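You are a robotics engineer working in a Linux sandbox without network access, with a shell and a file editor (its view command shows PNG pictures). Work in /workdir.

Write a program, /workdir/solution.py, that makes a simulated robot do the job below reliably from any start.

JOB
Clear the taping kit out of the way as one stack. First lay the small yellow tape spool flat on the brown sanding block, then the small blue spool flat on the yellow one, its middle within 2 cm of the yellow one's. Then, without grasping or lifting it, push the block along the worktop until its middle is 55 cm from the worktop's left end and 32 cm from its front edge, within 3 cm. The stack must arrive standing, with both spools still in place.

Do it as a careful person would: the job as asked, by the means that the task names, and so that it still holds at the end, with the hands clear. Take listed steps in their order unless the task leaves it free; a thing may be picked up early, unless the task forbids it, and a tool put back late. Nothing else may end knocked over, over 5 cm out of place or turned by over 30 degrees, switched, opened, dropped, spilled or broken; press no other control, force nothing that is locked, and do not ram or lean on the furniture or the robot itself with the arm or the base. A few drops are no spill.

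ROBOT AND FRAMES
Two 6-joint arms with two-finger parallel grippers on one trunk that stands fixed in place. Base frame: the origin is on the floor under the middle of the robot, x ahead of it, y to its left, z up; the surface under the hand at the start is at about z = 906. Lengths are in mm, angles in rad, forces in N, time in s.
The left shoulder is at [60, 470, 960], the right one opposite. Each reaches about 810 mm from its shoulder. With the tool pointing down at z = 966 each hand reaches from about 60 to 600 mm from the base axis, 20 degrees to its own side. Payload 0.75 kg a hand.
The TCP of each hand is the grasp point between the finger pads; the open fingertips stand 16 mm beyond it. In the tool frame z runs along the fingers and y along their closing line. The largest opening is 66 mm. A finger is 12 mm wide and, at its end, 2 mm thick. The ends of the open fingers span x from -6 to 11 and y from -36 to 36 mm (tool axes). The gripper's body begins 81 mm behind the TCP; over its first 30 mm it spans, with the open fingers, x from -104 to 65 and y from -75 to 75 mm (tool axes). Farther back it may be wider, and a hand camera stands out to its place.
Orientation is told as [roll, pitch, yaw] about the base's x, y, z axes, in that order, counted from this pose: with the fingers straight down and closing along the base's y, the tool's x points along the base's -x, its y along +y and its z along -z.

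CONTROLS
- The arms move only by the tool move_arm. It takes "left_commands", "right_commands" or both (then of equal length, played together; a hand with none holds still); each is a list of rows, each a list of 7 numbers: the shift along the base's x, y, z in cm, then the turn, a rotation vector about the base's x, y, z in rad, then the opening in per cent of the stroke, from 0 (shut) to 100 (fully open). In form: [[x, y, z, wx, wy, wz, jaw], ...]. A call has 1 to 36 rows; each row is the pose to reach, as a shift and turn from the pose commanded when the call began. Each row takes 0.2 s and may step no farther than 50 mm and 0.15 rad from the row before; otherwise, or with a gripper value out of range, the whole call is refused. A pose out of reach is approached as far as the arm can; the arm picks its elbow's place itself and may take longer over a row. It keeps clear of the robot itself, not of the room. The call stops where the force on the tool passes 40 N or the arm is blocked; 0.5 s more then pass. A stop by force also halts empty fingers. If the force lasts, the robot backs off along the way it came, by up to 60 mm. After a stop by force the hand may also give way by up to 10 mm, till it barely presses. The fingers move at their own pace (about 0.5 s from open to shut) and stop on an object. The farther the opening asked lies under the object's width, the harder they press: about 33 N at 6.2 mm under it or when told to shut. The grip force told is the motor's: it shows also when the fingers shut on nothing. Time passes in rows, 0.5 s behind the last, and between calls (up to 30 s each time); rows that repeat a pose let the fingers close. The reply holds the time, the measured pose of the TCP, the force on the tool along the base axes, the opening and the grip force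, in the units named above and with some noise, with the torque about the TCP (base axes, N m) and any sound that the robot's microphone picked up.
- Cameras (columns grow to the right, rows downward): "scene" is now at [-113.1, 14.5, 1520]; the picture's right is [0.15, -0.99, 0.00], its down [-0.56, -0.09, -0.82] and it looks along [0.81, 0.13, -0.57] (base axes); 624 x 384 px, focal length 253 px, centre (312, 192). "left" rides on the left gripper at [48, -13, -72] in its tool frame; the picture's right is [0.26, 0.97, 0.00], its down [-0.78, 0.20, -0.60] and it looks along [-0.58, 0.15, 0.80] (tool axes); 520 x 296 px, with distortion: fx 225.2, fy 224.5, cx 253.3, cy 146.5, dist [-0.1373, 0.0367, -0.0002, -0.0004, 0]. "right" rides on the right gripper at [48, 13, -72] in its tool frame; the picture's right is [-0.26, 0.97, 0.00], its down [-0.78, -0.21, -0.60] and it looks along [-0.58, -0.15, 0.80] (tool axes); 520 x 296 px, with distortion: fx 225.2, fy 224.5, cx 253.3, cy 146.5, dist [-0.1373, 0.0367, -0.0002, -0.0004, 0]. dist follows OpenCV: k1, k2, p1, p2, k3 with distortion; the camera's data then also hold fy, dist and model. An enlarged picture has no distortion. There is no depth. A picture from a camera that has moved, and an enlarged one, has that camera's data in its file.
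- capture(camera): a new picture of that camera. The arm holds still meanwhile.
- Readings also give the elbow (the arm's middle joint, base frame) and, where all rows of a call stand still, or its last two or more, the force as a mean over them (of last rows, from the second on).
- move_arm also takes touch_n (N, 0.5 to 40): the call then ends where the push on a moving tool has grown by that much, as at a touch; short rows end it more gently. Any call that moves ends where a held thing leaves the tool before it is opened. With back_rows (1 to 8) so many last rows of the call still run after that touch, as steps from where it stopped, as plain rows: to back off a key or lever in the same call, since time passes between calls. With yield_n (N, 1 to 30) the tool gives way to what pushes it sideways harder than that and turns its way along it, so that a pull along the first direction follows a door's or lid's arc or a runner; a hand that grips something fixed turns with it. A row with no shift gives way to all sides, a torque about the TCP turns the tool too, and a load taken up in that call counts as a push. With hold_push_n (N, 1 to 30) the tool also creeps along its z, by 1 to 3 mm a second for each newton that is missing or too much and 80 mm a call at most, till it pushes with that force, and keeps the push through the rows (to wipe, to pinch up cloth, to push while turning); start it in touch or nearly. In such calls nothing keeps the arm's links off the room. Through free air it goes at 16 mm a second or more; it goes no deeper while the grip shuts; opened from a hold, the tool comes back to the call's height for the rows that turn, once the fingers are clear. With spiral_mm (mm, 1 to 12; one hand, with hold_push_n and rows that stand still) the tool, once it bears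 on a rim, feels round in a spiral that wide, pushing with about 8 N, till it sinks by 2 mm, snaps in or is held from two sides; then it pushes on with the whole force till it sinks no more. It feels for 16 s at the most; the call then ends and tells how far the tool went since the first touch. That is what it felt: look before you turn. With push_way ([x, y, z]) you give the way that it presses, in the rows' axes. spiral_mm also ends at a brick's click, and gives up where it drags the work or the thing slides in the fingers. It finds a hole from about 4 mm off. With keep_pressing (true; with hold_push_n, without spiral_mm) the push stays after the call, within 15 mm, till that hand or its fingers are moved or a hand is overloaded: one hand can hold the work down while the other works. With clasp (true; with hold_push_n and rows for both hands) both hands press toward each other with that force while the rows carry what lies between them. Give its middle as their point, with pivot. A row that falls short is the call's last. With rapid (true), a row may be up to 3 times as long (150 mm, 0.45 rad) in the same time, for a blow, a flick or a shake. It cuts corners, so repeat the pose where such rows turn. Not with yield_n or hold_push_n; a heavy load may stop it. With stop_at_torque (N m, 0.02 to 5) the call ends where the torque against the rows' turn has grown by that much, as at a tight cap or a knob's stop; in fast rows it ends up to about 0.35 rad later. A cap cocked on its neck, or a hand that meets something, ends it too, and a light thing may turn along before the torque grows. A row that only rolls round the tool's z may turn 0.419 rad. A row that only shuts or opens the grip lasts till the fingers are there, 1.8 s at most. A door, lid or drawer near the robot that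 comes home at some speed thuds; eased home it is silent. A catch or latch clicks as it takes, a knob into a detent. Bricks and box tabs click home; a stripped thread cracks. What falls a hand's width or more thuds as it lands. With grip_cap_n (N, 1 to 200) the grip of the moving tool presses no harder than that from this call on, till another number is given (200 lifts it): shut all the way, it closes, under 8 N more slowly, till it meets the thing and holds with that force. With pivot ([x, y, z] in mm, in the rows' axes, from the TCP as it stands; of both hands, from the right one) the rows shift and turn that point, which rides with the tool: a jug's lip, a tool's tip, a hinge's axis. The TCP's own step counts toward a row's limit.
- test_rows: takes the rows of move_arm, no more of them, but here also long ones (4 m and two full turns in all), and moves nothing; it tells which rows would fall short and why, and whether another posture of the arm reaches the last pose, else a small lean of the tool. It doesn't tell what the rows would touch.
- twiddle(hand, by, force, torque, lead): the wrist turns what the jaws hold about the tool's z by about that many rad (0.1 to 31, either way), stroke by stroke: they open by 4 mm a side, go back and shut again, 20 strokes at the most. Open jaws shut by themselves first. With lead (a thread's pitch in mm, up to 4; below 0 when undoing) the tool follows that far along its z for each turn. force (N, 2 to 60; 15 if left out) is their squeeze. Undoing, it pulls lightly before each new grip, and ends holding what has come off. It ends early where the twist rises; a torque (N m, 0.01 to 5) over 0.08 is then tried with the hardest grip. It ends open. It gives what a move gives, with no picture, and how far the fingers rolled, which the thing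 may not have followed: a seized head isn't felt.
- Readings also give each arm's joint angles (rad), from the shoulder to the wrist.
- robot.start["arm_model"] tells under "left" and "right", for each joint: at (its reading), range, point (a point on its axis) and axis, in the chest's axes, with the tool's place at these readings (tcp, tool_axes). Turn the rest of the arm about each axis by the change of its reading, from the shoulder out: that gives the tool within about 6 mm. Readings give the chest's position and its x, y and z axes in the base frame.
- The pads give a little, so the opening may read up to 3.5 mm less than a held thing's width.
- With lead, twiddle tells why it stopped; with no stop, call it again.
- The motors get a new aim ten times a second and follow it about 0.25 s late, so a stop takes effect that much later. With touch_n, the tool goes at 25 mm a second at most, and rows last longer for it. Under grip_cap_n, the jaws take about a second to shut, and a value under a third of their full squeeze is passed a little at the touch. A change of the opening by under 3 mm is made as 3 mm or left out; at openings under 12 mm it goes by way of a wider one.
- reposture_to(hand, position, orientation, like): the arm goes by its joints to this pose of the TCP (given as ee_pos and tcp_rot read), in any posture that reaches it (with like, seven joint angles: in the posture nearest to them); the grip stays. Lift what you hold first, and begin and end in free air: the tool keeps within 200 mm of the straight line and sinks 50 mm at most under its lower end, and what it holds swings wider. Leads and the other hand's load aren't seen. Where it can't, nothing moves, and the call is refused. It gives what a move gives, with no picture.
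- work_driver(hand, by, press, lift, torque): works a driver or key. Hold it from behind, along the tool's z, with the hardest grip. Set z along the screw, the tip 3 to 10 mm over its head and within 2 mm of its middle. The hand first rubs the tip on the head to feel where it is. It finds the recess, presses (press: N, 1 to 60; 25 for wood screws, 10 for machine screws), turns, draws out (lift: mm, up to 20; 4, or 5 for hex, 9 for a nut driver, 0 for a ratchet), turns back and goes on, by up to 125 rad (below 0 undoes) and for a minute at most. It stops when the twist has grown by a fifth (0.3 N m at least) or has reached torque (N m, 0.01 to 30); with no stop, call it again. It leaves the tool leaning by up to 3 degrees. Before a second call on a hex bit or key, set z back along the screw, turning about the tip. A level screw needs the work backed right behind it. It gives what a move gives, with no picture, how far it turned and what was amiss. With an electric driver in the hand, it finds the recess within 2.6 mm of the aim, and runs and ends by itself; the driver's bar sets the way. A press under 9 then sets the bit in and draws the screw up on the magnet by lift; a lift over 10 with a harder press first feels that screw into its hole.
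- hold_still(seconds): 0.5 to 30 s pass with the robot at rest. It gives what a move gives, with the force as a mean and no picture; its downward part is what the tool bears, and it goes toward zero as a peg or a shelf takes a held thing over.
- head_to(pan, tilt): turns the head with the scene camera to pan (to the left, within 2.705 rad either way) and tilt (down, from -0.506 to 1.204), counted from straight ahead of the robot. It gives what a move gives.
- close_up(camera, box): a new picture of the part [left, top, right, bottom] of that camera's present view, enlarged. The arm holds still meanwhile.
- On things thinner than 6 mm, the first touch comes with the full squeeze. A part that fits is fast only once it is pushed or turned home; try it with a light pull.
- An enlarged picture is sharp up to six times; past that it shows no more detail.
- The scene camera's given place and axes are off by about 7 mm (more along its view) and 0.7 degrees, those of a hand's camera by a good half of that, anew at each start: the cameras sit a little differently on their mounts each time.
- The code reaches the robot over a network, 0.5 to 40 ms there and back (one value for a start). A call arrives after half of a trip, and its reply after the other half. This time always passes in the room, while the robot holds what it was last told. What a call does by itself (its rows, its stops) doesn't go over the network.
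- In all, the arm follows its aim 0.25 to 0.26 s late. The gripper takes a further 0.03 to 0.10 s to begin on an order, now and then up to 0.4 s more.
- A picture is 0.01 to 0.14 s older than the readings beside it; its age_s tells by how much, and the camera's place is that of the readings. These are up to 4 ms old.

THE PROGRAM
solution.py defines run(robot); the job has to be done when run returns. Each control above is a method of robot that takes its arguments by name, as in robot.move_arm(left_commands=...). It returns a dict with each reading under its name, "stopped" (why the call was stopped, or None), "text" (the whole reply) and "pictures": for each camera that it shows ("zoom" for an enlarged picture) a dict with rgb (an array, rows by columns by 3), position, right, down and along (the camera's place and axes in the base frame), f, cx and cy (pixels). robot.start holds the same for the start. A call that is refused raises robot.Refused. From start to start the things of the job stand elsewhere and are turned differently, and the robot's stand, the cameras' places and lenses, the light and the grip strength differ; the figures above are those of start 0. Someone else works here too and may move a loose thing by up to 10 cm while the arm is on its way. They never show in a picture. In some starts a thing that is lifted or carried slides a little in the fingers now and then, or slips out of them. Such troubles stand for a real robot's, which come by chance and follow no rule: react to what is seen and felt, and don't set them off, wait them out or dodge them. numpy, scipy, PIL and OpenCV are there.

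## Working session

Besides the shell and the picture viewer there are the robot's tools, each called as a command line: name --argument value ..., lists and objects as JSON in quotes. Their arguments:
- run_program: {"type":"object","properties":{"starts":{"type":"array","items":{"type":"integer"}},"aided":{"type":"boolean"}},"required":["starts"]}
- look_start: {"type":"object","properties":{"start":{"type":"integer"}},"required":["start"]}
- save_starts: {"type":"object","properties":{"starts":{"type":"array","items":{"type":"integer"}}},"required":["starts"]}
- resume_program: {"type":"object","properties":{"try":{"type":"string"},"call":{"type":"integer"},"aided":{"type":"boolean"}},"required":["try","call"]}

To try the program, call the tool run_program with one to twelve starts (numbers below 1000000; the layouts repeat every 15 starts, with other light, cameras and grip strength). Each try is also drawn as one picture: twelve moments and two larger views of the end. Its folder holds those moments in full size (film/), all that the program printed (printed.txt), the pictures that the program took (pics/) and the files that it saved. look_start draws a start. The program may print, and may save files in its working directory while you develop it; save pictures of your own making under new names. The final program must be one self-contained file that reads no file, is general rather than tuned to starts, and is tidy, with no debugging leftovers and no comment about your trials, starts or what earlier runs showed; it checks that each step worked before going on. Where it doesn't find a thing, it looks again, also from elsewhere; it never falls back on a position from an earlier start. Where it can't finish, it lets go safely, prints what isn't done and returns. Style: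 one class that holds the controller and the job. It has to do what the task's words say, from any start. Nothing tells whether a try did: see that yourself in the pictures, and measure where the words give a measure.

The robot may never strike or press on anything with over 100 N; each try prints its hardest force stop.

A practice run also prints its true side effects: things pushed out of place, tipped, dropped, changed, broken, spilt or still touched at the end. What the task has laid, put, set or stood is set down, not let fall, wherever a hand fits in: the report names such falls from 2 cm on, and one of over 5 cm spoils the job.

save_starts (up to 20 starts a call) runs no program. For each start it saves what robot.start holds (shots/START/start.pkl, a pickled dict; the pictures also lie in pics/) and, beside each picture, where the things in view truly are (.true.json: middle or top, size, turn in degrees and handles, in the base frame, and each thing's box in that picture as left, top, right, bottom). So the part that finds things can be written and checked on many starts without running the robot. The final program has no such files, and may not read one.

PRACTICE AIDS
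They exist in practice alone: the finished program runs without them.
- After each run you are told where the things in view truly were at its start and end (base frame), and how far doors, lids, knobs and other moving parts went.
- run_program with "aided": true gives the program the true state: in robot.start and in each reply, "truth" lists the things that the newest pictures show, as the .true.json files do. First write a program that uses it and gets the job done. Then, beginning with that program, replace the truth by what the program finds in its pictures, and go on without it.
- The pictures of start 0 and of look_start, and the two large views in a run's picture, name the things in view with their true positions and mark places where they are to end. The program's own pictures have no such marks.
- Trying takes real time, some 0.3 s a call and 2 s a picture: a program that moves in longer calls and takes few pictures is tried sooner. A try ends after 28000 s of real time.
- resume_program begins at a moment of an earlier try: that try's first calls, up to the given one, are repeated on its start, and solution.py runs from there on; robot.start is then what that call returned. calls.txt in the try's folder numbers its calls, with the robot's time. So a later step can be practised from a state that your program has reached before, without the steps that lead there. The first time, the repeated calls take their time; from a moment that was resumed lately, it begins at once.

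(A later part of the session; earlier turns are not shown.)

```bash
cd /workdir; wc dev/main.py dev/tail.py; cat dev/main.py | head -520
```

```text
 1022  6294 50748 dev/main.py
   62   437  4028 dev/tail.py
 1084  6731 54776 total
"""Stack the two tape spools on the sanding block, then push the stack to its place.

The head camera tells where the things and the worktop's edges are.  Each grasp, set-down and
push is steered by the hand's own camera, which is calibrated against the fingertips and against
the level tops of the things.  Lengths are in mm and angles in rad.  The pose of a thing is the
middle of its top face ("pos") with its axes as the columns of a matrix ("rot").
"""
import itertools
from types import SimpleNamespace

import cv2
import numpy as np
from scipy.ndimage import gaussian_filter1d, map_coordinates
from scipy.optimize import least_squares
from scipy.spatial.transform import Rotation

# The job and its things.
FROM_LEFT, FROM_FRONT = 550.0, 320.0
ROUNDS = 20
TOP = 906.0
SPOOL_R, TAPE_R, HOLE_R, SPOOL_H, FLANGE = 27.0, 25.0, 12.7, 14.5, 1.0
BLOCK, BLOCK_ROUNDING = np.array([110.0, 62.0, 30.0]), 3.4
CLUTTER_H = 58.0

# Hue range and least saturation of each thing, and the mix of R, G, B that sets it off.
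HUES = {"yellow": (38, 66, 0.5), "blue": (200, 245, 0.35), "block": (12, 37, 0.3)}
TINTS = {"yellow": (-0.5, 1.5, -1.0), "blue": (-0.7, -0.3, 1.0), "block": (1.0, 0.0, -1.0),
         "tape": (0.0, 0.0, 1.0), "fingers": (-0.33, -0.34, -0.33)}

# The robot.  Points of the hand are given in the tool frame.
UP = np.array([0.0, 0.0, 1.0])
TOOL_DOWN = np.diag([-1.0, 1.0, -1.0])
JOINTS = [0, 1, 3, 4, 5, 6]
GRIP = np.array([3.0, 0.0, 10.0])
TIP_NEAR, TIP_FAR = np.array([8.3, 0.0, 16.0]), np.array([-1.3, 0.0, 16.0])
OPEN, SHUT = 100.0, 0.0
SQUEEZE = 18.0
WRIST_REACH = 572.0
PITCHES = (0.15, 0.3, 0.42, 0.52, 0.6)
PARKS = (((230.0, 470.0, 1120.0), 0.0), ((400.0, 490.0, 1230.0), 0.5))
HEAD_TURNS = ((0.0, 0.0), (-0.55, 0.0), (0.55, 0.0), (0.0, 0.35), (0.0, -0.35))

# Distances of the work.
LOOK_BACK = 105.0
TIP_CLEARANCE = 3.0
CARRY_CLEARANCE = 13.0
PUSH_HEIGHT, PUSH_PITCH, PUSH_RUN_UP, STROKE = 12.0, 0.55, 14.0, 38.0
FRICTION_RADIUS = 40.0


def unit(v):
    return v / np.linalg.norm(v, axis=-1, keepdims=True)


def turn(vector):
    return Rotation.from_rotvec(vector).as_matrix()


def turn_vector(matrix):
    return Rotation.from_matrix(matrix).as_rotvec()


def angle_between(a, b):
    return np.linalg.norm(turn_vector(a @ b.T))


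def level_turn(normal):
    """The least turn that stands this normal upright."""
    return Rotation.align_vectors([UP], [normal])[0].as_matrix()


def heading(yaw):
    return np.array([np.cos(yaw), np.sin(yaw), 0.0])


def bearing(v):
    return np.arctan2(v[1], v[0])


def wrap(angle, period=2 * np.pi):
    return (angle + period / 2) % period - period / 2


def apart(a, b):
    """Distance along the worktop."""
    return np.linalg.norm((np.asarray(a) - b)[..., :2], axis=-1)


def tool_rot(yaw, pitch):
    """Tool axes with the fingers leaning forward by pitch, toward yaw."""
    return turn(yaw * UP) @ turn([0.0, -pitch, 0.0]) @ TOOL_DOWN


def thing(kind, pos, rot=np.eye(3)):
    return SimpleNamespace(kind=kind, pos=np.array(pos, float), rot=rot)


def tilt_of(item):
    return np.arccos(np.clip(item.rot[2, 2], -1, 1))


# ---------------------------------------------------------------- arm model

def forward(arm, q):
    """TCP, tool axes, and the axis and a point of each joint."""
    rot, shift, axes, points = np.eye(3), np.zeros(3), [], []
    turns = turn(arm.axes * (q - arm.zero)[:, None])
    for axis, point, step in zip(arm.axes, arm.points, turns):
        axes.append(rot @ axis)
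        points.append(rot @ point + shift)
        shift = shift + rot @ (point - step @ point)
        rot = rot @ step
    return rot @ arm.tcp + shift, rot @ arm.tool, np.array(axes), np.array(points)


def inverse(arm, pos, rot, q):
    for _ in range(40):
        tcp, tool, axes, points = forward(arm, q)
        error = np.r_[pos - tcp, 200 * turn_vector(rot @ tool.T)]
        if np.linalg.norm(error) < 0.02:
            break
        jac = np.vstack([np.cross(axes, tcp - points).T, 200 * axes.T])
        step = np.linalg.solve(jac.T @ jac + 9 * np.eye(6), jac.T @ error)
        q = q + step / max(1.0, np.abs(step).max() / 0.2)
    return q


def command_for(arm, q, drag):
    """The pose to command so that the soft joints come to rest at q.

    drag tells for each joint, from -1 to 1, which way it was last driven against its friction.
    """
    points = forward(arm, q)[3]
    lever = 0.6 * apart(points[4], points[1]) + 0.4 * apart(points[2], points[1]) + 15
    friction = np.array([3.0, 10.2 + 0.025 * lever, 7.0, 2.4, 3.5, 2.5])
    sag = np.array([0.0, -0.055 * lever, 0.0, 0.0, 0.0, 0.0])
    return forward(arm, q + (drag * friction + sag) / 1000)[:2]


def hand_points():
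    """Points on the open fingers, the camera and the front of the gripper's body."""
    fingers = [(x, side * y, 16 - s) for s in range(0, 71, 7) for side in (-1, 1)
               for x in (-2 - 0.3 * s, 9 + 0.22 * s) for y in (33, 36 + 0.45 * s)]
    body = itertools.product((-104, -60, -20, 25, 65), range(-75, 76, 25), [-81])
    return np.array([*fingers, *body, (55, -20, -70), (55, 20, -70)]) - GRIP


def columns(item):
    """Points that cover the top of a thing."""
    if item.kind == "block":
        grid = itertools.product(np.linspace(-0.5, 0.5, 15), np.linspace(-0.5, 0.5, 9), [0])
        local = np.array(list(grid)) * BLOCK
    else:
        local = np.array([r * heading(a) for r in (10, 19, SPOOL_R) for a in np.arange(24) * np.pi / 12])
    return item.pos + local @ item.rot.T


def clearance(points, tops):
    """Least distance of the points from upright columns with these tops."""
    gap = points[:, None] - tops[None]
    gap[..., 2] = np.maximum(gap[..., 2], 0)
    return np.linalg.norm(gap, axis=-1).min(initial=1e3)


# ---------------------------------------------------------------- pictures

def camera_axes(picture):
    return Rotation.from_matrix([picture["right"], picture["down"], picture["along"]]).as_matrix()


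def make_view(picture, pos, axes):
    """A picture, white-balanced on its bright grey parts, with the camera at this pose."""
    rgb = picture["rgb"].astype(np.float32)
    bright = rgb.max(axis=2)
    grey = (bright - rgb.min(axis=2) < 0.27 * bright) & (bright > np.percentile(bright, 60))
    rgb /= np.median(rgb[grey], axis=0) if grey.sum() > 100 else 160.0
    hue, sat, value = cv2.split(cv2.cvtColor(cv2.GaussianBlur(rgb, (0, 0), 0.8), cv2.COLOR_RGB2HSV))
    masks = {kind: (hue > low) & (hue < high) & (sat > least) & (value > 0.2)
             for kind, (low, high, least) in HUES.items()}
    labels = cv2.connectedComponents(((value < 0.42) & (sat < 0.35) | (value < 0.12)).astype(np.uint8))[1]
    at_border = np.r_[labels[0], labels[-1], labels[:, 0], labels[:, -1]]
    masks["fingers"] = np.isin(labels, at_border[at_border > 0])
    masks["coloured"] = (sat > 0.35) & (value > 0.2)
    masks["tape"] = (sat < 0.3) & (value > 0.4)
    return SimpleNamespace(
        pos=pos, axes=axes, rgb=rgb, masks=masks, size=np.array(rgb.shape[1::-1]),
        focal=np.array([picture["f"], picture.get("fy", picture["f"])]),
        centre=np.array([picture["cx"], picture["cy"]]) - 0.5, dist=picture.get("dist", (0.0, 0.0)))


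def distortion(view, xy):
    r2 = np.minimum((xy ** 2).sum(axis=-1, keepdims=True), 4.0)
    return 1 + view.dist[0] * r2 + view.dist[1] * r2 ** 2


def project(view, points):
    local = (points - view.pos) @ view.axes.T
    xy = local[..., :2] / np.maximum(local[..., 2:], 1.0)
    return view.centre + view.focal * xy * distortion(view, xy)


def on_plane(view, pixels, z):
    seen = xy = (pixels - view.centre) / view.focal
    for _ in range(10):
        xy = seen / distortion(view, xy)
    rays = np.concatenate([xy, np.ones_like(xy[..., :1])], axis=-1) @ view.axes
    return view.pos + rays * (z - view.pos[2]) / np.minimum(rays[..., 2:], -1e-3)


def at_height(eye, point, z):
    """The point moved along the line of sight to this height."""
    return eye + (point - eye) * (z - eye[2]) / (point[..., 2:] - eye[2])


def sample(image, pixels, outside=0.0, order=1):
    return map_coordinates(np.asarray(image, np.float32), [pixels[..., 1], pixels[..., 0]],
                           order=order, cval=outside)


def covered(view, items, margin):
    """The mask of the robot's dark parts and of these things, grown by margin pixels."""
    mask = view.masks["fingers"].astype(np.uint8)
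    for item in items:
        top = columns(item)
        height = BLOCK[2] if item.kind == "block" else SPOOL_H
        pixels = project(view, np.vstack([top, top - height * item.rot[:, 2]]))
        cv2.fillConvexPoly(mask, cv2.convexHull(pixels.round().astype(np.int32)), 1)
    return cv2.dilate(mask, np.ones((2 * margin + 1,) * 2, np.uint8)) > 0


def spool_outline(eye):
    """Edge points with their tangents, outward directions and whether they are on the top face."""
    out = np.array([heading(a) for a in np.arange(72) * np.pi / 36])
    along = np.cross(UP, out)
    upper = SPOOL_R * out - FLANGE * np.outer(out @ eye > SPOOL_R, UP)
    lower = SPOOL_R * out - SPOOL_H * UP
    crossing = lower + (eye - lower) * SPOOL_H / (max(eye[2], 1.0) + SPOOL_H)
    seen = np.linalg.norm(crossing[:, :2], axis=1) > SPOOL_R + 2.5
    points = np.vstack([upper, HOLE_R * out[::2], lower[seen]])
    return (points, np.vstack([along, along[::2], along[seen]]),
            np.vstack([out, -out[::2], out[seen]]), np.arange(len(points)) < 108)


def tape_outline(eye):
    """The foot of the white tape on a spool, as far as it faces the eye."""
    out = np.array([heading(bearing(eye) + a) for a in np.linspace(-1.3, 1.3, 53)])
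    return TAPE_R * out + (FLANGE - SPOOL_H) * UP, np.cross(UP, out), out, np.ones(len(out), bool)


def block_outline(eye):
    middle = -BLOCK[2] / 2 * UP
    eye, half, rows = eye - middle, BLOCK / 2 - BLOCK_ROUNDING, []
    for (k, i, j), si, sj in itertools.product(((0, 1, 2), (1, 0, 2), (2, 0, 1)), (-1, 1), (-1, 1)):
        if (si * eye[i] > BLOCK[i] / 2) != (sj * eye[j] > BLOCK[j] / 2):
            along, edge = np.eye(3)[k], np.zeros(3)
            edge[[i, j]] = si * half[i], sj * half[j]
            out = unit(np.cross(along, eye - edge))
            out *= np.sign(si * out[i] + sj * out[j])
            rows += [(middle + edge + s * along + BLOCK_ROUNDING * out, along, out)
                     for s in np.arange(2 - half[k], half[k] - 1.9, 2.5)]
    return (*np.array(rows).transpose(1, 0, 2), np.ones(len(rows), bool))


def finger_outline(_eye):
    rows = []
    for side in (-1, 1):
        near, far = TIP_NEAR + (0, 33 * side, 0), TIP_FAR + (0, 33 * side, 0)
        rows += [(near + s * (far - near), far - near, (0, -side, 1)) for s in np.linspace(0.2, 0.8, 9)]
        far_edge, near_edge = np.array([-0.35, 0.1 * side, -1]), np.array([0.2, 0.44 * side, -1])
        for s in range(2, 25, 2):
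            rows += [(far + s * far_edge, far_edge, (-1, -side, 0)),
                     (near + (0, 2.7 * side, 0) + s * near_edge, near_edge, (1, 0, 0))]
    return (*np.array(rows, float).transpose(1, 0, 2), np.ones(len(rows), bool))


def seen_outline(view, kind, pos, rot):
    """Outline points in the thing's frame, their pixels, outward normals there, and top-face flags."""
    outline = {"block": block_outline, "tape": tape_outline, "fingers": finger_outline}.get(kind, spool_outline)
    points, along, out, main = outline((view.pos - pos) @ rot)
    pixels, ahead, beside = (project(view, pos + (points + d) @ rot.T) for d in (0, 0.1 * along, 0.1 * out))
    normals = (ahead - pixels)[:, ::-1] * (1, -1)
    normals *= np.where(((beside - pixels) * normals).sum(axis=1) < 0, -1, 1)[:, None]
    return points, pixels, normals / (np.linalg.norm(normals, axis=1, keepdims=True) + 1e-9), main


def search(view, guess, turns, span, height_span, contrast):
    """The pose near the guess at which the outline best parts the thing's colour from the rest."""
    sight = unit(guess.pos - view.pos)
    distance = np.linalg.norm(guess.pos - view.pos)
    across = unit(np.cross(sight, view.axes[0]))
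    step = max(3 * distance / view.focal[0], span / 14)
    side, deep = (d * np.arange(-round(span / d), round(span / d) + 1) for d in (step, 0.04 * distance))
    shifts = np.array(list(itertools.product(side, side, deep))) @ [across, np.cross(sight, across), sight]
    shifts = shifts[np.abs(shifts[:, 2]) < height_span + step]
    best = (-np.inf,)
    for extra in turns:
        rot = turn(extra) @ guess.rot
        points, _, normals, _ = seen_outline(view, guess.kind, guess.pos, rot)
        pixels = project(view, (guess.pos + shifts)[:, None] + points[::2] @ rot.T)
        inner, outer = (sample(contrast, pixels + d * normals[::2], np.nan, 0) for d in (-2.5, 2.5))
        scores = np.nansum(inner - outer, axis=1)
        if scores.max() > best[0]:
            best = scores.max(), shifts[scores.argmax()], extra
    return np.r_[best[1], best[2], 0.0]


def locate(view, guess, span, doubt, covers=(), turns=((0, 0, 0),)):
    """Fit a thing's outline to the picture.  Gives the thing with its fit's quality, or None.

    span is how far from the guess to search; doubt is the guess's uncertainty sideways, in height,
    in tilt and in yaw; covers are things in front of it; turns are orientations to start from.
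    """
    kind = guess.kind
    own = view.masks[kind]
    tint = view.rgb @ np.float32(TINTS[kind])
    hidden = np.zeros_like(own) if kind == "fingers" else covered(view, covers, 1)
    contrast = cv2.GaussianBlur((own if kind == "fingers" else own * tint).astype(np.float32), (0, 0), 1.3)
    contrast[hidden] = np.nan
    x = search(view, guess, np.array(turns, float), span, 2 * doubt[1], contrast)
    prior = np.r_[np.zeros(3), x[3:]]
    stiffness = 1 / np.r_[np.repeat(doubt, (2, 1, 2, 1)), 0.4] ** 2
    nudges = np.array([0.01] * 3 + [1e-4] * 3 + [0.01])

    def pose(x):
        return guess.pos + x[:3], turn(x[3:6]) @ guess.rot

    def misfit(x):
        pos, rot = pose(x)
        return ((project(view, pos + points @ rot.T) - edges) * normals).sum(axis=1) + x[6]

    for reach in (7, 4.5, 3, 2, 2):
        points, pixels, normals, main = seen_outline(view, kind, *pose(x))
        steps = np.arange(-reach - 2, reach + 2.01, 0.25)
        profiles = sample(tint, pixels[:, None] + steps[:, None] * normals[:, None])
        fall = -4 * gaussian_filter1d(profiles, 3, axis=1, order=1)[:, 8:-8]
        peak = np.clip(fall.argmax(axis=1), 1, fall.shape[1] - 2)
        before, at, after = (fall[np.arange(len(peak)), peak + d] for d in (-1, 0, 1))
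        fine = np.clip((before - after) / np.minimum(before - 2 * at + after, -1e-9), -2, 2)
        edges = pixels + (steps[8 + peak] + fine / 8)[:, None] * normals
        free = np.all([sample(hidden, pixels + d * normals, 1.0) < 0.5 for d in (-3, 0, 3)], axis=0)
        usable = (free & (at > 0.02) & (at >= np.maximum(before, after))
                  & (~main | (sample(own, edges - 2.5 * normals) > 0.5)))
        if reach > 4 and (usable & main).sum() > 40:
            usable &= main
        if usable.sum() < 12:
            return None
        for _ in range(3):
            error = misfit(x)
            jac = np.array([misfit(x + d) - error for d in np.diag(nudges)]).T / nudges
            weights = usable * np.where(main, 1.0, 0.5) / (1 + (4 * error / reach) ** 2) ** 2
            x = x - np.linalg.solve(jac.T @ (jac * weights[:, None]) + np.diag(stiffness),
                                    jac.T @ (weights * error) + stiffness * (x - prior))
    good = usable & (np.abs(misfit(x)) < 1.0)
    found = thing(kind, *pose(x))
    found.quality = good.sum() / free.sum()
    return found if found.quality > 0.6 and good.sum() >= 16 else None


def patches(view, kind):
    """Rough poses of the patches in a wide picture that have this thing's colour and size."""
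    count, labels, stats, _ = cv2.connectedComponentsWithStats(view.masks[kind].astype(np.uint8))
    least, most = (60, 175) if kind == "block" else (25, 105)
    for label in 1 + np.argsort(-stats[1:count, cv2.CC_STAT_AREA]):
        points = on_plane(view, np.argwhere(labels == label)[:, ::-1].astype(float), TOP + 25)
        middle, sides, degrees = cv2.minAreaRect(points[:, :2].astype(np.float32))
        if len(points) >= 12 and least < max(sides) < most and 100 < middle[0] < 900:
            yaw = np.radians(degrees + 90 * (sides[1] > sides[0]))
            yield thing(kind, [*middle, TOP + 25], turn(yaw * UP))


def trace_line(view, origin, yaw, offsets, extent, slack, crease=False):
    """Points of the first long straight edge (or dark crease) that is met going out toward yaw."""
    offsets, spans = np.arange(*offsets, 1.0), np.arange(*extent, 6.0)
    grid = origin + offsets[:, None, None] * heading(yaw) + spans[:, None] * heading(yaw + np.pi / 2)
    pixels = project(view, grid)
    shade = np.log(sample(view.rgb.mean(axis=2), pixels, 1.0) + 0.02)
    blocked = sample(view.masks["coloured"] | (view.rgb.max(axis=2) < 0.3), pixels, 1.0)
    if crease:
        response = 400 * gaussian_filter1d(shade, 14, axis=0, order=2)
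    else:
        response = -8 * gaussian_filter1d(shade, 2, axis=0, order=1)
    response[gaussian_filter1d(blocked, 14 if crease else 3, axis=0) > 0.02] = 0
    rows, cols = np.meshgrid(np.arange(len(offsets)), np.arange(len(spans)), indexing="ij")
    slopes = np.arange(-slack, slack, 0.005)
    lines = np.array([np.median(map_coordinates(response, [rows + s * spans, cols], order=1), axis=1)
                      for s in slopes])
    strength = (lines if crease else np.abs(lines)).max(axis=0)
    met = np.flatnonzero(strength > max(0.025, 0.15 * strength.max()))
    if not len(met):
        return None
    row = met[0] + strength[met[0]:met[0] + (40 if crease else 10)].argmax()
    best = np.abs(lines[:, row]).argmax()
    near = np.abs(rows - row - slopes[best] * spans) < (20 if crease else 6)
    signed = np.where(near, response * np.sign(lines[best, row]), 0)
    keep = signed.max(axis=0) > 0.4 * strength[row]
    return grid[signed.argmax(axis=0), cols[0]][keep]


def fit_worktop(eye, foot, yaw, front, left, back):
    """The worktop's front left corner and yaw, with the turn and shift that set the camera right.

    The front edge and the back are parallel, the left end is square to them, and the block's foot,
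    whose distance is known from its size, stands on the top.
    """
    def shift(x):
        return (TOP - eye[2] - (turn([*x[:2], 0]) @ (foot - eye))[2]) * UP

    def misfit(x):
        errors = [x[:2] / 0.015]
        for points, side, offset, noise in ((front, 0, x[3], 3), (left, np.pi / 2, x[4], 4), (back, 0, x[5], 12)):
            if points is not None:
                moved = eye + shift(x)
                flat = at_height(moved, moved + (points - eye) @ turn([*x[:2], 0]).T, TOP)
                errors.append((flat @ heading(x[2] + side) - offset) / noise)
        return np.concatenate(errors)

    start = [0, 0, yaw, np.median(front @ heading(yaw)), np.median(left @ heading(yaw + np.pi / 2)),
             0 if back is None else np.median(back @ heading(yaw))]
    x = least_squares(misfit, start, loss="soft_l1", x_scale=[0.01] * 3 + [5] * 3).x
    corner = x[3] * heading(x[2]) + x[4] * heading(x[2] + np.pi / 2) + TOP * UP
    return corner, x[2], turn([*x[:2], 0]), shift(x)


class TapingKitJob:
    """The controller of head and arms, and the job.

    A step that does not work out raises RuntimeError; the job then looks anew and goes on from
    what it sees.
    """

    def __init__(self, robot):
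        self.robot = robot
        self.reading = robot.start
        self.arms = [self.make_arm(name, side) for name, side in (("left", 1), ("right", -1))]
        self.gaze = (0.1, 0.8)
        self.head_pose = None
        self.head_turn, self.head_shift = np.eye(3), np.zeros(3)
        self.corner = self.worktop_yaw = self.goal = None
        self.things = {}
        self.clutter = np.empty((0, 3))
        self.hand_shape = hand_points()
        self.missing = "nothing is stacked"

    def make_arm(self, name, side):
        model, picture = self.reading["arm_model"][name], self.reading["pictures"][name]
        chest, chest_axes = np.array(self.reading["chest position"]), np.array(self.reading["chest axes"])
        arm = SimpleNamespace(
            name=name, side=side, zero=np.array(model["at"])[JOINTS],
            axes=unit(np.array(model["axis"])[JOINTS] @ chest_axes),
            points=chest + np.array(model["point"])[JOINTS] @ chest_axes,
            tcp=chest + model["tcp"] @ chest_axes,
            tool=Rotation.from_matrix((model["tool_axes"] @ chest_axes).T).as_matrix(),
            drag=np.zeros(6), jaw=OPEN, held=None, parked=None, calibrated=False,
            twist=np.eye(3),        # from the tool's axes as read to its true ones
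            shift=np.zeros(3))      # from the head camera's positions to this arm's
        tcp, rot = self.read_pose(arm)
        arm.mount_pos, arm.mount_axes = (picture["position"] - tcp) @ rot, camera_axes(picture) @ rot
        arm.lens = arm.mount_pos
        return arm

    # ------------------------------------------------------------ moving

    def read_pose(self, arm):
        rot = Rotation.from_euler("xyz", self.reading[f"{arm.name}_tcp_rot"]).as_matrix() @ TOOL_DOWN
        return np.array(self.reading[f"{arm.name}_ee_pos"]), rot

    def pose(self, arm):
        """The grip point and the tool's true axes."""
        tcp, rot = self.read_pose(arm)
        return tcp + rot @ GRIP, rot @ arm.twist

    def play(self, arm, rows, **options):
        self.reading = self.robot.move_arm(**{f"{arm.name}_commands": rows}, **options)
        return self.reading["stopped"]

    def glide(self, arm, point, rot, speed):
        """One straight move of the grip point, with the joints' friction allowed for."""
        start, start_rot = self.pose(arm)
        swing = turn_vector(rot @ start_rot.T)
        count = int(5 * max(np.linalg.norm(point - start) / speed, np.linalg.norm(swing) / 0.35))
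        shares = np.cumsum([0.5] + [1.0] * count + [0.6, 0.25])
        q = inverse(arm, *self.read_pose(arm), np.array(self.reading[f"{arm.name}_joint angles"])[JOINTS])
        commands = [command_for(arm, q, arm.drag)]
        for share in shares / shares[-1]:
            axes = turn(share * swing) @ start_rot @ arm.twist.T
            last, q = q, inverse(arm, start + share * (point - start) - axes @ GRIP, axes, q)
            arm.drag = np.clip(arm.drag + (q - last) / 0.002, -1, 1)
            commands.append(command_for(arm, q, arm.drag))
        for first in range(0, len(commands) - 1, 36):
            base, base_rot = commands[first]
            stopped = self.play(arm, [[*((p - base) / 10).tolist(), *turn_vector(r @ base_rot.T).tolist(), arm.jaw]
                                      for p, r in commands[first + 1:first + 37]])
            if stopped:
                arm.drag = np.zeros(6)
                raise RuntimeError(f"the {arm.name} arm stopped: {stopped}")

    def move(self, arm, point, rot=None, within=None, speed=100.0):
        """Move the grip point; with within, correct until it is read that near."""
        rot = self.pose(arm)[1] if rot is None else rot
        arm.parked = None
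        for _ in range(4):
            self.glide(arm, point, rot, speed)
            if within is None or np.linalg.norm(self.pose(arm)[0] - point) <= within:
                break

    def set_jaw(self, arm, jaw):
        arm.jaw = jaw
        self.play(arm, [[0.0] * 6 + [jaw]], grip_cap_n=SQUEEZE)

    def reaches(self, arm, point, rot):
        wrist = point - rot @ GRIP - 200 * rot[:, 2]
        return np.linalg.norm(wrist - arm.points[1]) < WRIST_REACH and apart(wrist, arm.points[1]) > 120

    def rise(self, arm):
        """Draw the empty hand back along its fingers until it is above everything."""
        point, rot = self.pose(arm)
        missing = TOP + 95 + arm.shift[2] - point[2]
        if missing > 12:
            way = unit(-rot[:, 2] + 0.3 * UP)
            self.move(arm, point + way * missing / way[2], rot, speed=70)
```

```bash
cd /workdir; cat dev/main.py | tail -n +521
```

```text
    def park(self, place=0):
        """Take both hands out of the head camera's way."""
        point, pitch = PARKS[place]
        for arm in self.arms:
            if arm.parked != place:
                self.rise(arm)
                arm.jaw = OPEN
                self.move(arm, np.array(point) * (1, arm.side, 1), tool_rot(0, pitch))
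                arm.parked = place

    # ------------------------------------------------------------ head camera

    def head_view(self, picture):
        axes = camera_axes(picture)
        return make_view(picture, picture["position"] + self.head_shift @ axes, self.head_turn @ axes)

    def overviews(self):
        """Wide pictures from one head pose after another, then with the hands parked elsewhere."""
        for place, (pan, tilt) in itertools.product(range(len(PARKS)), HEAD_TURNS):
            self.park(place)
            pose = (self.gaze[0] + pan, self.gaze[1] + tilt)
            if pose != self.head_pose:
                self.reading = self.robot.head_to(pan=pose[0], tilt=pose[1])
                self.head_pose = pose
            yield self.head_view(self.robot.capture(camera="scene")["pictures"]["scene"])

    def close_up(self, view, point):
        size = view.size / np.clip(np.linalg.norm(point - view.pos) / view.focal[0] * 1.6, 1, 6)
        corner = np.clip(project(view, point) - size / 2, 0, view.size - size)
        box = np.r_[corner, corner + size].tolist()
        return self.head_view(self.robot.close_up(camera="scene", box=box)["pictures"]["zoom"])

    def find(self, view, kind, covers):
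        """The thing of this kind, measured in a close-up; its height comes from its size."""
        yaws = [a * UP for a in np.arange(-0.3, 0.31, 0.06)]
        leans = [lean * heading(a) for lean in (0.45, 0.9, 1.35) for a in np.arange(10) * np.pi / 5]
        for guess in itertools.islice(patches(view, kind), 4):
            zoom = self.close_up(view, guess.pos)
            if kind == "block":
                found = locate(zoom, guess, 22, (40, 40, 0.01, 0.2), covers, yaws)
            else:
                found = (locate(zoom, guess, 36, (60, 60, 0.1, 0.001), covers)
                         or locate(zoom, guess, 24, (60, 60, 0.3, 0.001), covers, leans))
            if found and -15 < found.pos[2] - TOP < 90:
                return found
        return None

    def survey(self):
        """Measure the worktop's left end and front edge, and from them the block's goal."""
        block = next(filter(None, (self.find(view, "block", ()) for view in self.overviews())), None)
        if block is None:
            raise RuntimeError("the sanding block is not to be seen")
        self.gaze = (float(bearing(block.pos + (150, 130, 0))), 0.8)
        for view in self.overviews():
            block = self.find(view, "block", ())
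            if block is None:
                continue
            foot = block.pos - BLOCK[2] * UP
            origin = at_height(view.pos, foot, TOP)
            front = trace_line(view, origin, np.pi, (20, 480), (-330, 330), 0.3)
            if front is None:
                continue
            yaw = -np.arctan(np.polyfit(front[:, 1], front[:, 0], 1)[0])
            origin -= np.median((origin - front) @ heading(yaw)) * heading(yaw)
            left = trace_line(view, origin + 270 * heading(yaw), yaw + np.pi / 2, (60, 900), (-250, 250), 0.07)
            if left is None:
                continue
            length = np.median((left - origin) @ heading(yaw + np.pi / 2))
            origin += (length - 480) * heading(yaw + np.pi / 2)
            back = trace_line(view, origin, yaw, (420, 900), (-430, 430), 0.06, crease=True)
            self.corner, self.worktop_yaw, rot, shift = fit_worktop(view.pos, foot, yaw, front, left, back)
            self.head_turn, self.head_shift = view.axes @ rot.T @ view.axes.T, view.axes @ shift
            self.goal = self.corner + turn(self.worktop_yaw * UP) @ (FROM_FRONT, -FROM_LEFT, 0)
            return
        raise RuntimeError("the worktop's edges are not to be seen")

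    def from_edges(self, points):
        """Distances from the worktop's front edge and left end."""
        return ((points - self.corner) @ turn(self.worktop_yaw * UP))[..., :2] * (1, -1)

    def look(self):
        """Find the three things anew, and mark whatever else stands on the worktop."""
        self.things = things = {}
        views = []
        for view in self.overviews():
            views.append(view)
            for kind in ("blue", "yellow", "block"):
                covers = [item for item in things.values() if item.kind != kind]
                found = self.find_under(view, kind) or self.find(view, kind, covers)
                if found:
                    things[kind] = self.settle(view, found)
            if len(things) == 3:
                break
        grid = np.array(list(itertools.product(range(150, 800, 8), range(-800, 800, 8), [TOP])))
        others = views[0].masks["coloured"] & ~covered(views[0], things.values(), 4)
        taken = (sample(others, project(views[0], grid)) > 0.5) & (self.from_edges(grid) > 0).all(axis=1)
        self.clutter = grid[taken] + CLUTTER_H * UP

    def find_under(self, view, kind):
        """The yellow spool, by the white tape on it, where the blue one lies on it."""
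        blue = self.things.get("blue")
        if kind != "yellow" or not blue or blue.pos[2] < TOP + 1.5 * SPOOL_H:
            return None
        guess = thing("tape", blue.pos - SPOOL_H * UP)
        found = locate(self.close_up(view, guess.pos), guess, 17, (10, 3, 0.005, 0.001), [blue])
        return found and thing(kind, at_height(view.pos, found.pos, guess.pos[2]))

    @staticmethod
    def settle(view, item):
        """Put a level thing exactly at the nearest height that it can rest at."""
        levels = TOP + np.array([BLOCK[2]] if item.kind == "block" else
                                [SPOOL_H, 2 * SPOOL_H, BLOCK[2] + SPOOL_H, BLOCK[2] + 2 * SPOOL_H])
        if tilt_of(item) > 0.12:
            return item
        level = levels[np.abs(levels - item.pos[2]).argmin()]
        return thing(item.kind, at_height(view.pos, item.pos, level), level_turn(item.rot[:, 2]) @ item.rot)

    # ------------------------------------------------------------ hand cameras

    def hand_view(self, arm):
        """A picture from the hand, placed by the calibrated lens and the tool's true axes."""
        picture = self.robot.capture(camera=arm.name)["pictures"][arm.name]
        if not arm.calibrated:
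            in_tool = make_view(picture, arm.mount_pos, arm.mount_axes)
            fingers = locate(in_tool, thing("fingers", (0, 0, 0)), 15, (10, 10, 0.001, 0.001))
            if fingers is None:
                raise RuntimeError(f"the {arm.name} fingertips are not to be made out")
            arm.lens, arm.calibrated = arm.mount_pos - fingers.pos, fingers.quality > 0.8
        rot = camera_axes(picture).T @ arm.mount_axes
        grip = picture["position"] + rot @ (GRIP - arm.mount_pos)
        rot = rot @ arm.twist
        view = make_view(picture, grip + rot @ (arm.lens - GRIP), arm.mount_axes @ rot.T)
        view.grip, view.tool = grip, rot
        return view

    def sight(self, arm, view, guess, span, doubt, covers=(), square=False):
        """Locate a thing from the hand.  A level thing also shows how the hand is truly tilted,
        and with square the block shows how the hand is truly turned."""
        turns = [a * UP for a in (-0.07, 0, 0.07)] if guess.kind == "block" and span > 20 else [0 * UP]
        found = locate(view, guess, span, doubt, covers, turns)
        if found is None:
            raise RuntimeError(f"the hand does not see the {guess.kind} thing where it was")
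        if tilt_of(guess) < 0.01:
            fix = guess.rot @ found.rot.T if square else level_turn(found.rot[:, 2])
            arm.twist = turn(turn_vector(arm.twist @ view.tool.T @ fix @ view.tool))
            found.pos, found.rot = view.grip + fix @ (found.pos - view.grip), fix @ found.rot
        return found

    def holds(self, arm):
        return 25 < self.reading[f"{arm.name}_opening"] < 58

    def check_load(self, arm):
        """Measure how the spool sits in the fingers.  Gives the picture and the spool."""
        if not self.holds(arm):
            raise RuntimeError(f"the {arm.held.kind} spool is not in the fingers")
        view = self.hand_view(arm)
        guess = thing(arm.held.kind, view.grip + view.tool @ arm.held.pos, view.tool @ arm.held.rot)
        leans = [a * view.tool[:, 1] for a in (-0.6, -0.3, 0, 0.3, 0.6)]
        spool = (locate(view, guess, 8, (10, 10, 0.1, 0.001))
                 or locate(view, guess, 18, (15, 15, 0.3, 0.001), turns=leans) or guess)
        arm.held = thing(spool.kind, (spool.pos - view.grip) @ view.tool, view.tool.T @ spool.rot)
        return view, spool

    # ------------------------------------------------------------ planning

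    def obstacles(self, *but):
        return np.vstack([self.clutter] + [columns(t) for kind, t in self.things.items() if kind not in but])

    @staticmethod
    def grip_point(spool, rot):
        """Where the grip point goes so that the fingertips stay just above what the spool lies on."""
        drop = (rot @ (GRIP - TIP_NEAR))[2]
        return spool.pos - SPOOL_H / 2 * spool.rot[:, 2] + (TIP_CLEARANCE + drop - SPOOL_H / 2) * UP

    def best_yaw(self, arm, spool, pitch, tops, placing):
        """Cost and yaw of the best way for this hand to take or set down a spool lying there."""
        radial = bearing(spool.pos - arm.points[1])
        tops = tops[apart(tops, spool.pos) < 200]
        options, lift = [(np.inf, radial)], 15 if placing else 35
        for yaw in radial + np.arange(-1.5, 1.51, 0.15):
            rot = tool_rot(yaw, pitch)
            point = self.grip_point(spool, rot)
            if not all(self.reaches(arm, p, rot) for p in (point + lift * UP, point - LOOK_BACK * rot[:, 2])):
                continue
            room = clearance(point + self.hand_shape @ rot.T, tops)
            cost = abs(yaw - radial) + 0.25 * max(0, 18 - room) + 2 * max(0, 5 - room)
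            if tilt_of(spool) > 0.12:
                cost += 25 * abs(rot[:, 1] @ spool.rot[:, 2])
            options.append((cost, yaw))
        return min(options)

    def plan_carry(self, spool, base, arms=None):
        """The best arm and tool axes for taking the spool and laying it on base."""
        laid = thing(spool.kind, base.pos + SPOOL_H * UP)
        around_spool, around_base = self.obstacles(spool.kind), self.obstacles(spool.kind, base.kind)
        if spool.pos[2] > TOP + 1.5 * SPOOL_H and tilt_of(spool) < 0.12:
            around_spool = around_spool[around_spool[:, 2] > spool.pos[2] - SPOOL_H + 1]
        around_base = around_base[around_base[:, 2] > base.pos[2] + 1]
        plans = []
        for arm, pitch in itertools.product(arms or self.arms, PITCHES):
            take_cost, take_yaw = self.best_yaw(arm, spool, pitch, around_spool, False)
            lay_cost, lay_yaw = self.best_yaw(arm, laid, pitch, around_base, True)
            plans.append(SimpleNamespace(cost=take_cost + lay_cost + 2 * pitch, arm=arm,
                                         take=tool_rot(take_yaw, pitch), lay=tool_rot(lay_yaw, pitch)))
        return min(plans, key=lambda plan: plan.cost)

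    def free_places(self, kind, near, block_room=125.0):
        """Bare places on the worktop for a spool, the nearest first."""
        grid = np.array(list(itertools.product(range(240, 640, 30), range(-600, 601, 30), [TOP])))
        tops = self.obstacles(kind)
        usable = ((self.from_edges(grid) > 65).all(axis=1) & (apart(grid[:, None], tops).min(axis=1) > 70)
                  & (apart(grid, self.things["block"].pos) > block_room))
        grid = grid[usable]
        return [thing("worktop", point) for point in grid[np.argsort(apart(grid, near))]]

    # ------------------------------------------------------------ the spools

    def take(self, arm, spool, rot):
        """Come down round the spool in steps, looking before each, grip it and lift it off."""
        seen = thing(spool.kind, spool.pos + arm.shift, spool.rot)
        steep = -rot[2, 2]
        steps = ((LOOK_BACK, 42, 0.1, None), (48 / steep, 14, 0.03, 5.0), (23 / steep, 8, 0.02, 2.5),
                 (0, 6, 0.02, 3.5))
        for back, span, tilt_doubt, allowed in steps:
            for _ in range(4):
                self.move(arm, self.grip_point(seen, rot) - back * rot[:, 2], rot,
                          within=allowed and 0.6 * allowed, speed=50 if allowed else 100)
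                seen = self.sight(arm, self.hand_view(arm), seen, span, (span, span, tilt_doubt, 0.001))
                miss = (self.pose(arm)[0] - self.grip_point(seen, rot)) @ rot + back * UP
                if allowed is None or np.linalg.norm(miss[:2] if back else miss) < allowed:
                    break
            else:
                raise RuntimeError(f"the fingers do not line up with the {spool.kind} spool")
        arm.shift = seen.pos - spool.pos
        point, rot = self.pose(arm)
        self.set_jaw(arm, SHUT)
        arm.held = thing(spool.kind, (seen.pos - point) @ rot * (1, 0, 1), rot.T @ seen.rot)
        if not self.holds(arm):
            raise RuntimeError(f"the fingers missed the {spool.kind} spool")
        self.move(arm, point + (CARRY_CLEARANCE + 5) * UP, rot, speed=40)
        self.check_load(arm)

    def hover_point(self, arm, rot, over, gap):
        """The grip point at which the lowest part of load and fingers is gap above that point."""
        normal = rot @ arm.held.rot[:, 2]
        middle = rot @ arm.held.pos - SPOOL_H / 2 * normal
        lowest = min(middle[2] - SPOOL_H / 2 * abs(normal[2]) - SPOOL_R * np.linalg.norm(normal[:2]),
                     (rot @ (TIP_NEAR - GRIP))[2], (rot @ (TIP_FAR - GRIP))[2])
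        return over - middle * (1, 1, 0) + (gap - lowest) * UP

    def carry(self, arm, over, rot):
        """Take the held spool over that point, keeping low until something lies in the way."""
        point, axes = self.pose(arm)
        tops = self.obstacles(arm.held.kind) + arm.shift
        way = np.linspace(point, over, 31)
        height = max(point[2] - self.hover_point(arm, axes, 0 * UP, CARRY_CLEARANCE)[2],
                     TOP + arm.shift[2] + 5)
        needed = np.where(apart(tops[:, None], way) < 64, tops[:, 2:], height).max(axis=0, initial=height)
        if needed.max() > height + 3:
            last = max(np.argmax(needed > height + 3) - 1, 0)
            axes = turn(last / 30 * turn_vector(rot @ axes.T)) @ axes
            if apart(way[last], point) > 25:
                self.move(arm, self.hover_point(arm, axes, [*way[last, :2], height], CARRY_CLEARANCE), axes,
                          speed=80)
            self.move(arm, self.hover_point(arm, axes, [*way[last, :2], needed.max()], CARRY_CLEARANCE), axes,
                      within=6, speed=50)
        self.check_load(arm)
        self.move(arm, self.hover_point(arm, rot, [*over[:2], needed.max()], CARRY_CLEARANCE), rot, speed=70)

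    def levelled(self, arm, rot, over):
        """The tool pitched, as far as the arm allows, so that the held spool is level."""
        normal = rot @ arm.held.rot[:, 2]
        yaw, pitch = bearing(-rot[:, 0]), np.arccos(-rot[2, 2])
        wanted = np.clip(pitch + np.arctan2(normal @ heading(yaw), normal[2]), -0.2, PITCHES[-1] + 0.06)
        for share in (1.0, 0.75, 0.5, 0.25):
            option = tool_rot(yaw, pitch + share * (wanted - pitch))
            if self.reaches(arm, over + 10 * UP, option):
                return option
        return rot

    def lay_on(self, arm, base, rot):
        """Lay the held spool on the middle of base.  The load hides the yellow spool from the hand,
        so it is the block that is watched until the fingers open."""
        block = self.things["block"]
        seen, offset = thing("block", block.pos + arm.shift, block.rot), base.pos - block.pos

        def watch(span, doubt):
            view, spool = self.check_load(arm)
            covers = [spool] if base is block else [spool, thing(base.kind, seen.pos + offset)]
            return self.sight(arm, view, seen, span, doubt, covers), spool

        self.carry(arm, seen.pos + offset, rot)
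        for number in range(4):
            seen, spool = watch(10 if number else 18, (8, 4, 0.01, 0.06))
            aim = seen.pos + offset
            level = self.levelled(arm, rot, aim)
            if apart(spool.pos, aim) < 4.5 and angle_between(level, rot) < 0.04:
                break
            rot = level
            self.move(arm, self.hover_point(arm, rot, aim, CARRY_CLEARANCE - 3), rot, within=3, speed=50)
        for gap in (0.0, -1.0, -2.0):
            self.move(arm, self.hover_point(arm, rot, aim, gap), rot, speed=20)
            seen, spool = watch(8, (3, 3, 0.003, 0.03))
            aim = seen.pos + offset
            if self.pose(arm)[0][2] < self.hover_point(arm, rot, aim, 2.5)[2]:
                break
        self.let_go(arm)

    def lay_down(self, arm, place, rot):
        """Lay the held spool on a bare place of the worktop."""
        point = place.pos + arm.shift
        self.carry(arm, point, rot)
        self.check_load(arm)
        rot = self.levelled(arm, rot, point)
        self.move(arm, self.hover_point(arm, rot, point, 12), rot, within=3, speed=50)
        self.move(arm, self.hover_point(arm, rot, point, -2), rot, speed=20)
        self.let_go(arm)

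    def let_go(self, arm):
        self.set_jaw(arm, OPEN)
        arm.held = None
        point, rot = self.pose(arm)
        self.move(arm, point + 25 * unit(UP - rot[:, 2]), rot, speed=35)
        self.rise(arm)

    def put_aside(self, arm):
        """Free the hand of a spool that cannot go where it was meant to."""
        self.set_jaw(arm, SHUT)
        point, rot = self.pose(arm)
        if not self.holds(arm):
            return self.let_go(arm)
        self.move(arm, point + 10 * UP, rot, speed=40)
        kind, pitch = arm.held.kind, np.arccos(-rot[2, 2])
        tops = self.obstacles(kind)
        for place in self.free_places(kind, point, block_room=200):
            cost, yaw = self.best_yaw(arm, thing(kind, place.pos + SPOOL_H * UP), pitch, tops, True)
            if cost < 2:
                return self.lay_down(arm, place, tool_rot(yaw, pitch))
        raise RuntimeError(f"there is no free place for the {kind} spool")

    def shift_spool(self, spool, base=None):
        """Move a spool to a bare place; with base, to one from which it can be laid on that."""
        plans = []
        near = spool.pos if base is None else (spool.pos + base.pos) / 2
        for place in self.free_places(spool.kind, near)[:40]:
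            plan = self.plan_carry(spool, place)
            plan.place = place
            plan.cost += apart(place.pos, spool.pos) / 400
            if base is not None and np.isfinite(plan.cost):
                plan.cost += self.plan_carry(thing(spool.kind, place.pos + SPOOL_H * UP), base).cost
            plans.append(plan)
        plan = min(plans, key=lambda plan: plan.cost, default=None)
        if plan is None or np.isinf(plan.cost):
            raise RuntimeError(f"the {spool.kind} spool is out of reach")
        self.take(plan.arm, spool, plan.take)
        self.lay_down(plan.arm, plan.place, plan.lay)

    def stack(self, spool, base):
        plan = self.plan_carry(spool, base)
        if np.isinf(plan.cost) or tilt_of(spool) > 0.25:
            self.shift_spool(spool, base)
        else:
            self.take(plan.arm, spool, plan.take)
            self.lay_on(plan.arm, base, plan.lay)

    # ------------------------------------------------------------ the push

    def plan_stroke(self, block, goal, first_yaw, arms):
        """The next stroke of one fingertip on a side of the block, or None.

        It is aimed through the block's middle, and beside that as far as the block is to turn.
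        """
        way = (goal - block.pos) * (1, 1, 0)
        faces = [(sign * block.rot[:, i], BLOCK[i] / 2, BLOCK[1 - i] / 2) for i in (0, 1) for sign in (1, -1)]
        for inward, depth, width in sorted(faces, key=lambda face: -(face[0] @ way) * face[2] ** 0.5):
            normal = bearing(inward)
            slant = wrap(bearing(way) - normal)
            if abs(slant) > 1.35:
                continue
            most = min(0.6, np.arctan2(width - 15, depth))
            ahead = heading(normal + np.clip(slant, -most, most))
            length = min(STROKE, way @ ahead)
            turned = wrap(bearing(block.rot[:, 0]) - first_yaw, np.pi)
            wanted = np.clip(np.clip(0, turned + slant - 0.6 * most, turned + slant + 0.6 * most), -0.3, 0.3)
            bend = np.clip((wanted - turned) / 55, -0.005, 0.005)
            beside = np.cross(UP, inward)
            offset = -(depth * (ahead @ beside) + bend * FRICTION_RADIUS ** 2) / (ahead @ inward)
            lever = -depth * inward + np.clip(offset, 9 - width, width - 9) * beside
            contact = block.pos + lever + (PUSH_HEIGHT - BLOCK[2]) * UP
            travel = length * (ahead + bend * np.cross(UP, lever))
            for arm in arms:
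                toward = wrap(bearing(contact - arm.points[1]) - normal)
                for pitch in (PUSH_PITCH, PUSH_PITCH + 0.1):
                    rot = tool_rot(normal + np.copysign(0.26, toward), pitch)
                    nose = rot @ (TIP_FAR + (0, np.copysign(2.7, rot[:, 1] @ inward), 0) - GRIP)
                    if all(self.reaches(arm, p - nose, rot) for p in (contact, contact + travel)):
                        return SimpleNamespace(arm=arm, rot=rot, inward=inward, start=contact - nose, travel=travel)
        return None

    def push(self):
        """Push the block toward its goal with the shut fingers, looking again after each stroke."""
        block = self.things["block"]
        first_yaw = self.worktop_yaw + np.pi / 2 * round((bearing(block.rot[:, 0]) - self.worktop_yaw) / (np.pi / 2))
        arms = sorted(self.arms, key=lambda arm: apart(self.goal, arm.points[1]))
        stroke = self.plan_stroke(block, self.goal, first_yaw, arms)
        if stroke is None:
            raise RuntimeError("no hand reaches a side of the block to push it from")
        arm, first_rot = stroke.arm, stroke.rot
        load = [(self.things[kind].pos - block.pos) @ block.rot for kind in ("yellow", "blue")]
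        seen = thing("block", block.pos + arm.shift, block.rot)
        stand = stroke.start + arm.shift
        for number in range(14):
            arm.jaw = OPEN
            self.move(arm, stand - 80 * stroke.rot[:, 2] + 12 * UP, stroke.rot)
            view = self.hand_view(arm)
            spools = [thing("spool", seen.pos + seen.rot @ offset) for offset in load]
            if number == 0:
                seen = self.sight(arm, view, seen, 40, (30, 30, 0.08, 0.1), spools, square=True)
                arm.shift = seen.pos - block.pos
            else:
                seen = self.sight(arm, view, seen, 24, (15, 5, 0.01, 0.2), spools)
            goal = self.goal + arm.shift
            stroke = self.plan_stroke(seen, goal, first_yaw, [arm])
            if apart(seen.pos, goal) < 7 or stroke is None or angle_between(stroke.rot, first_rot) > 0.9:
                break
            arm.jaw = SHUT
            run_up = stroke.start - PUSH_RUN_UP * unit(stroke.travel)
            self.move(arm, run_up - 25 * stroke.rot[:, 2], stroke.rot, speed=60)
            self.move(arm, run_up, stroke.rot, within=2, speed=40)
            self.move(arm, stroke.start + stroke.travel, stroke.rot, speed=25)
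            stand = stroke.start + stroke.travel
            seen.pos = seen.pos + stroke.travel
            self.move(arm, stand - 12 * stroke.inward - 30 * stroke.rot[:, 2], stroke.rot, speed=50)
        self.rise(arm)

    # ------------------------------------------------------------ the job

    def lies_on(self, kind, below, within):
        spool, base = self.things[kind], self.things[below]
        offset = np.abs((spool.pos - base.pos) @ base.rot)
        sideways = np.hypot(offset[0] / 2, offset[1]) if below == "block" else np.hypot(*offset[:2])
        return tilt_of(spool) < 0.12 and abs(spool.pos[2] - base.pos[2] - SPOOL_H) < 3 and sideways < within

    def step(self):
        """Look, and do the first part of the job that is missing.  True when none is."""
        self.look()
        yellow, blue, block = (self.things.get(kind) for kind in ("yellow", "blue", "block"))
        blue_raised = blue and blue.pos[2] > TOP + 1.3 * SPOOL_H
        if block and blue_raised and not yellow:
            self.missing = "the yellow spool is not to be seen under the blue one"
            self.shift_spool(blue)
            return False
        if not (yellow and blue and block):
            raise RuntimeError("not to be seen: " + ", ".join(sorted(set(HUES) - set(self.things))))
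        stacked = self.lies_on("blue", "yellow", 12)
        if not self.lies_on("yellow", "block", 16 if stacked else 9):
            self.missing = "the spools are not stacked on the block, and it is not pushed"
            if blue_raised and (apart(blue.pos, block.pos) < 75 or apart(blue.pos, yellow.pos) < 50):
                self.shift_spool(blue)
            else:
                self.stack(yellow, block)
        elif not stacked:
            self.missing = "the blue spool is not on the yellow one, and the block is not pushed"
            self.stack(blue, yellow)
        elif apart(block.pos, self.goal) > 13:
            self.missing = f"the block was last seen {apart(block.pos, self.goal):.0f} mm from its place"
            self.push()
        else:
            return True
        return False

    def attempt(self, action):
        try:
            return action()
        except (RuntimeError, self.robot.Refused) as trouble:
            print(f"Trouble: {trouble}.")
            return False

    def free_hands(self):
        for arm in self.arms:
            if arm.held:
                self.put_aside(arm)
        self.park()

    def work(self):
        self.free_hands()
        if self.goal is None:
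            self.survey()
        return self.step()

    def run(self):
        if any(self.attempt(self.work) for _ in range(ROUNDS)):
            front, left = self.from_edges(self.things["block"].pos)
            print(f"Done: the stack stands {left:.0f} mm from the left end and {front:.0f} mm from the front.")
        else:
            self.attempt(self.free_hands)
            print(f"Not done: {self.missing}.")


def run(robot):
    TapingKitJob(robot).run()
```

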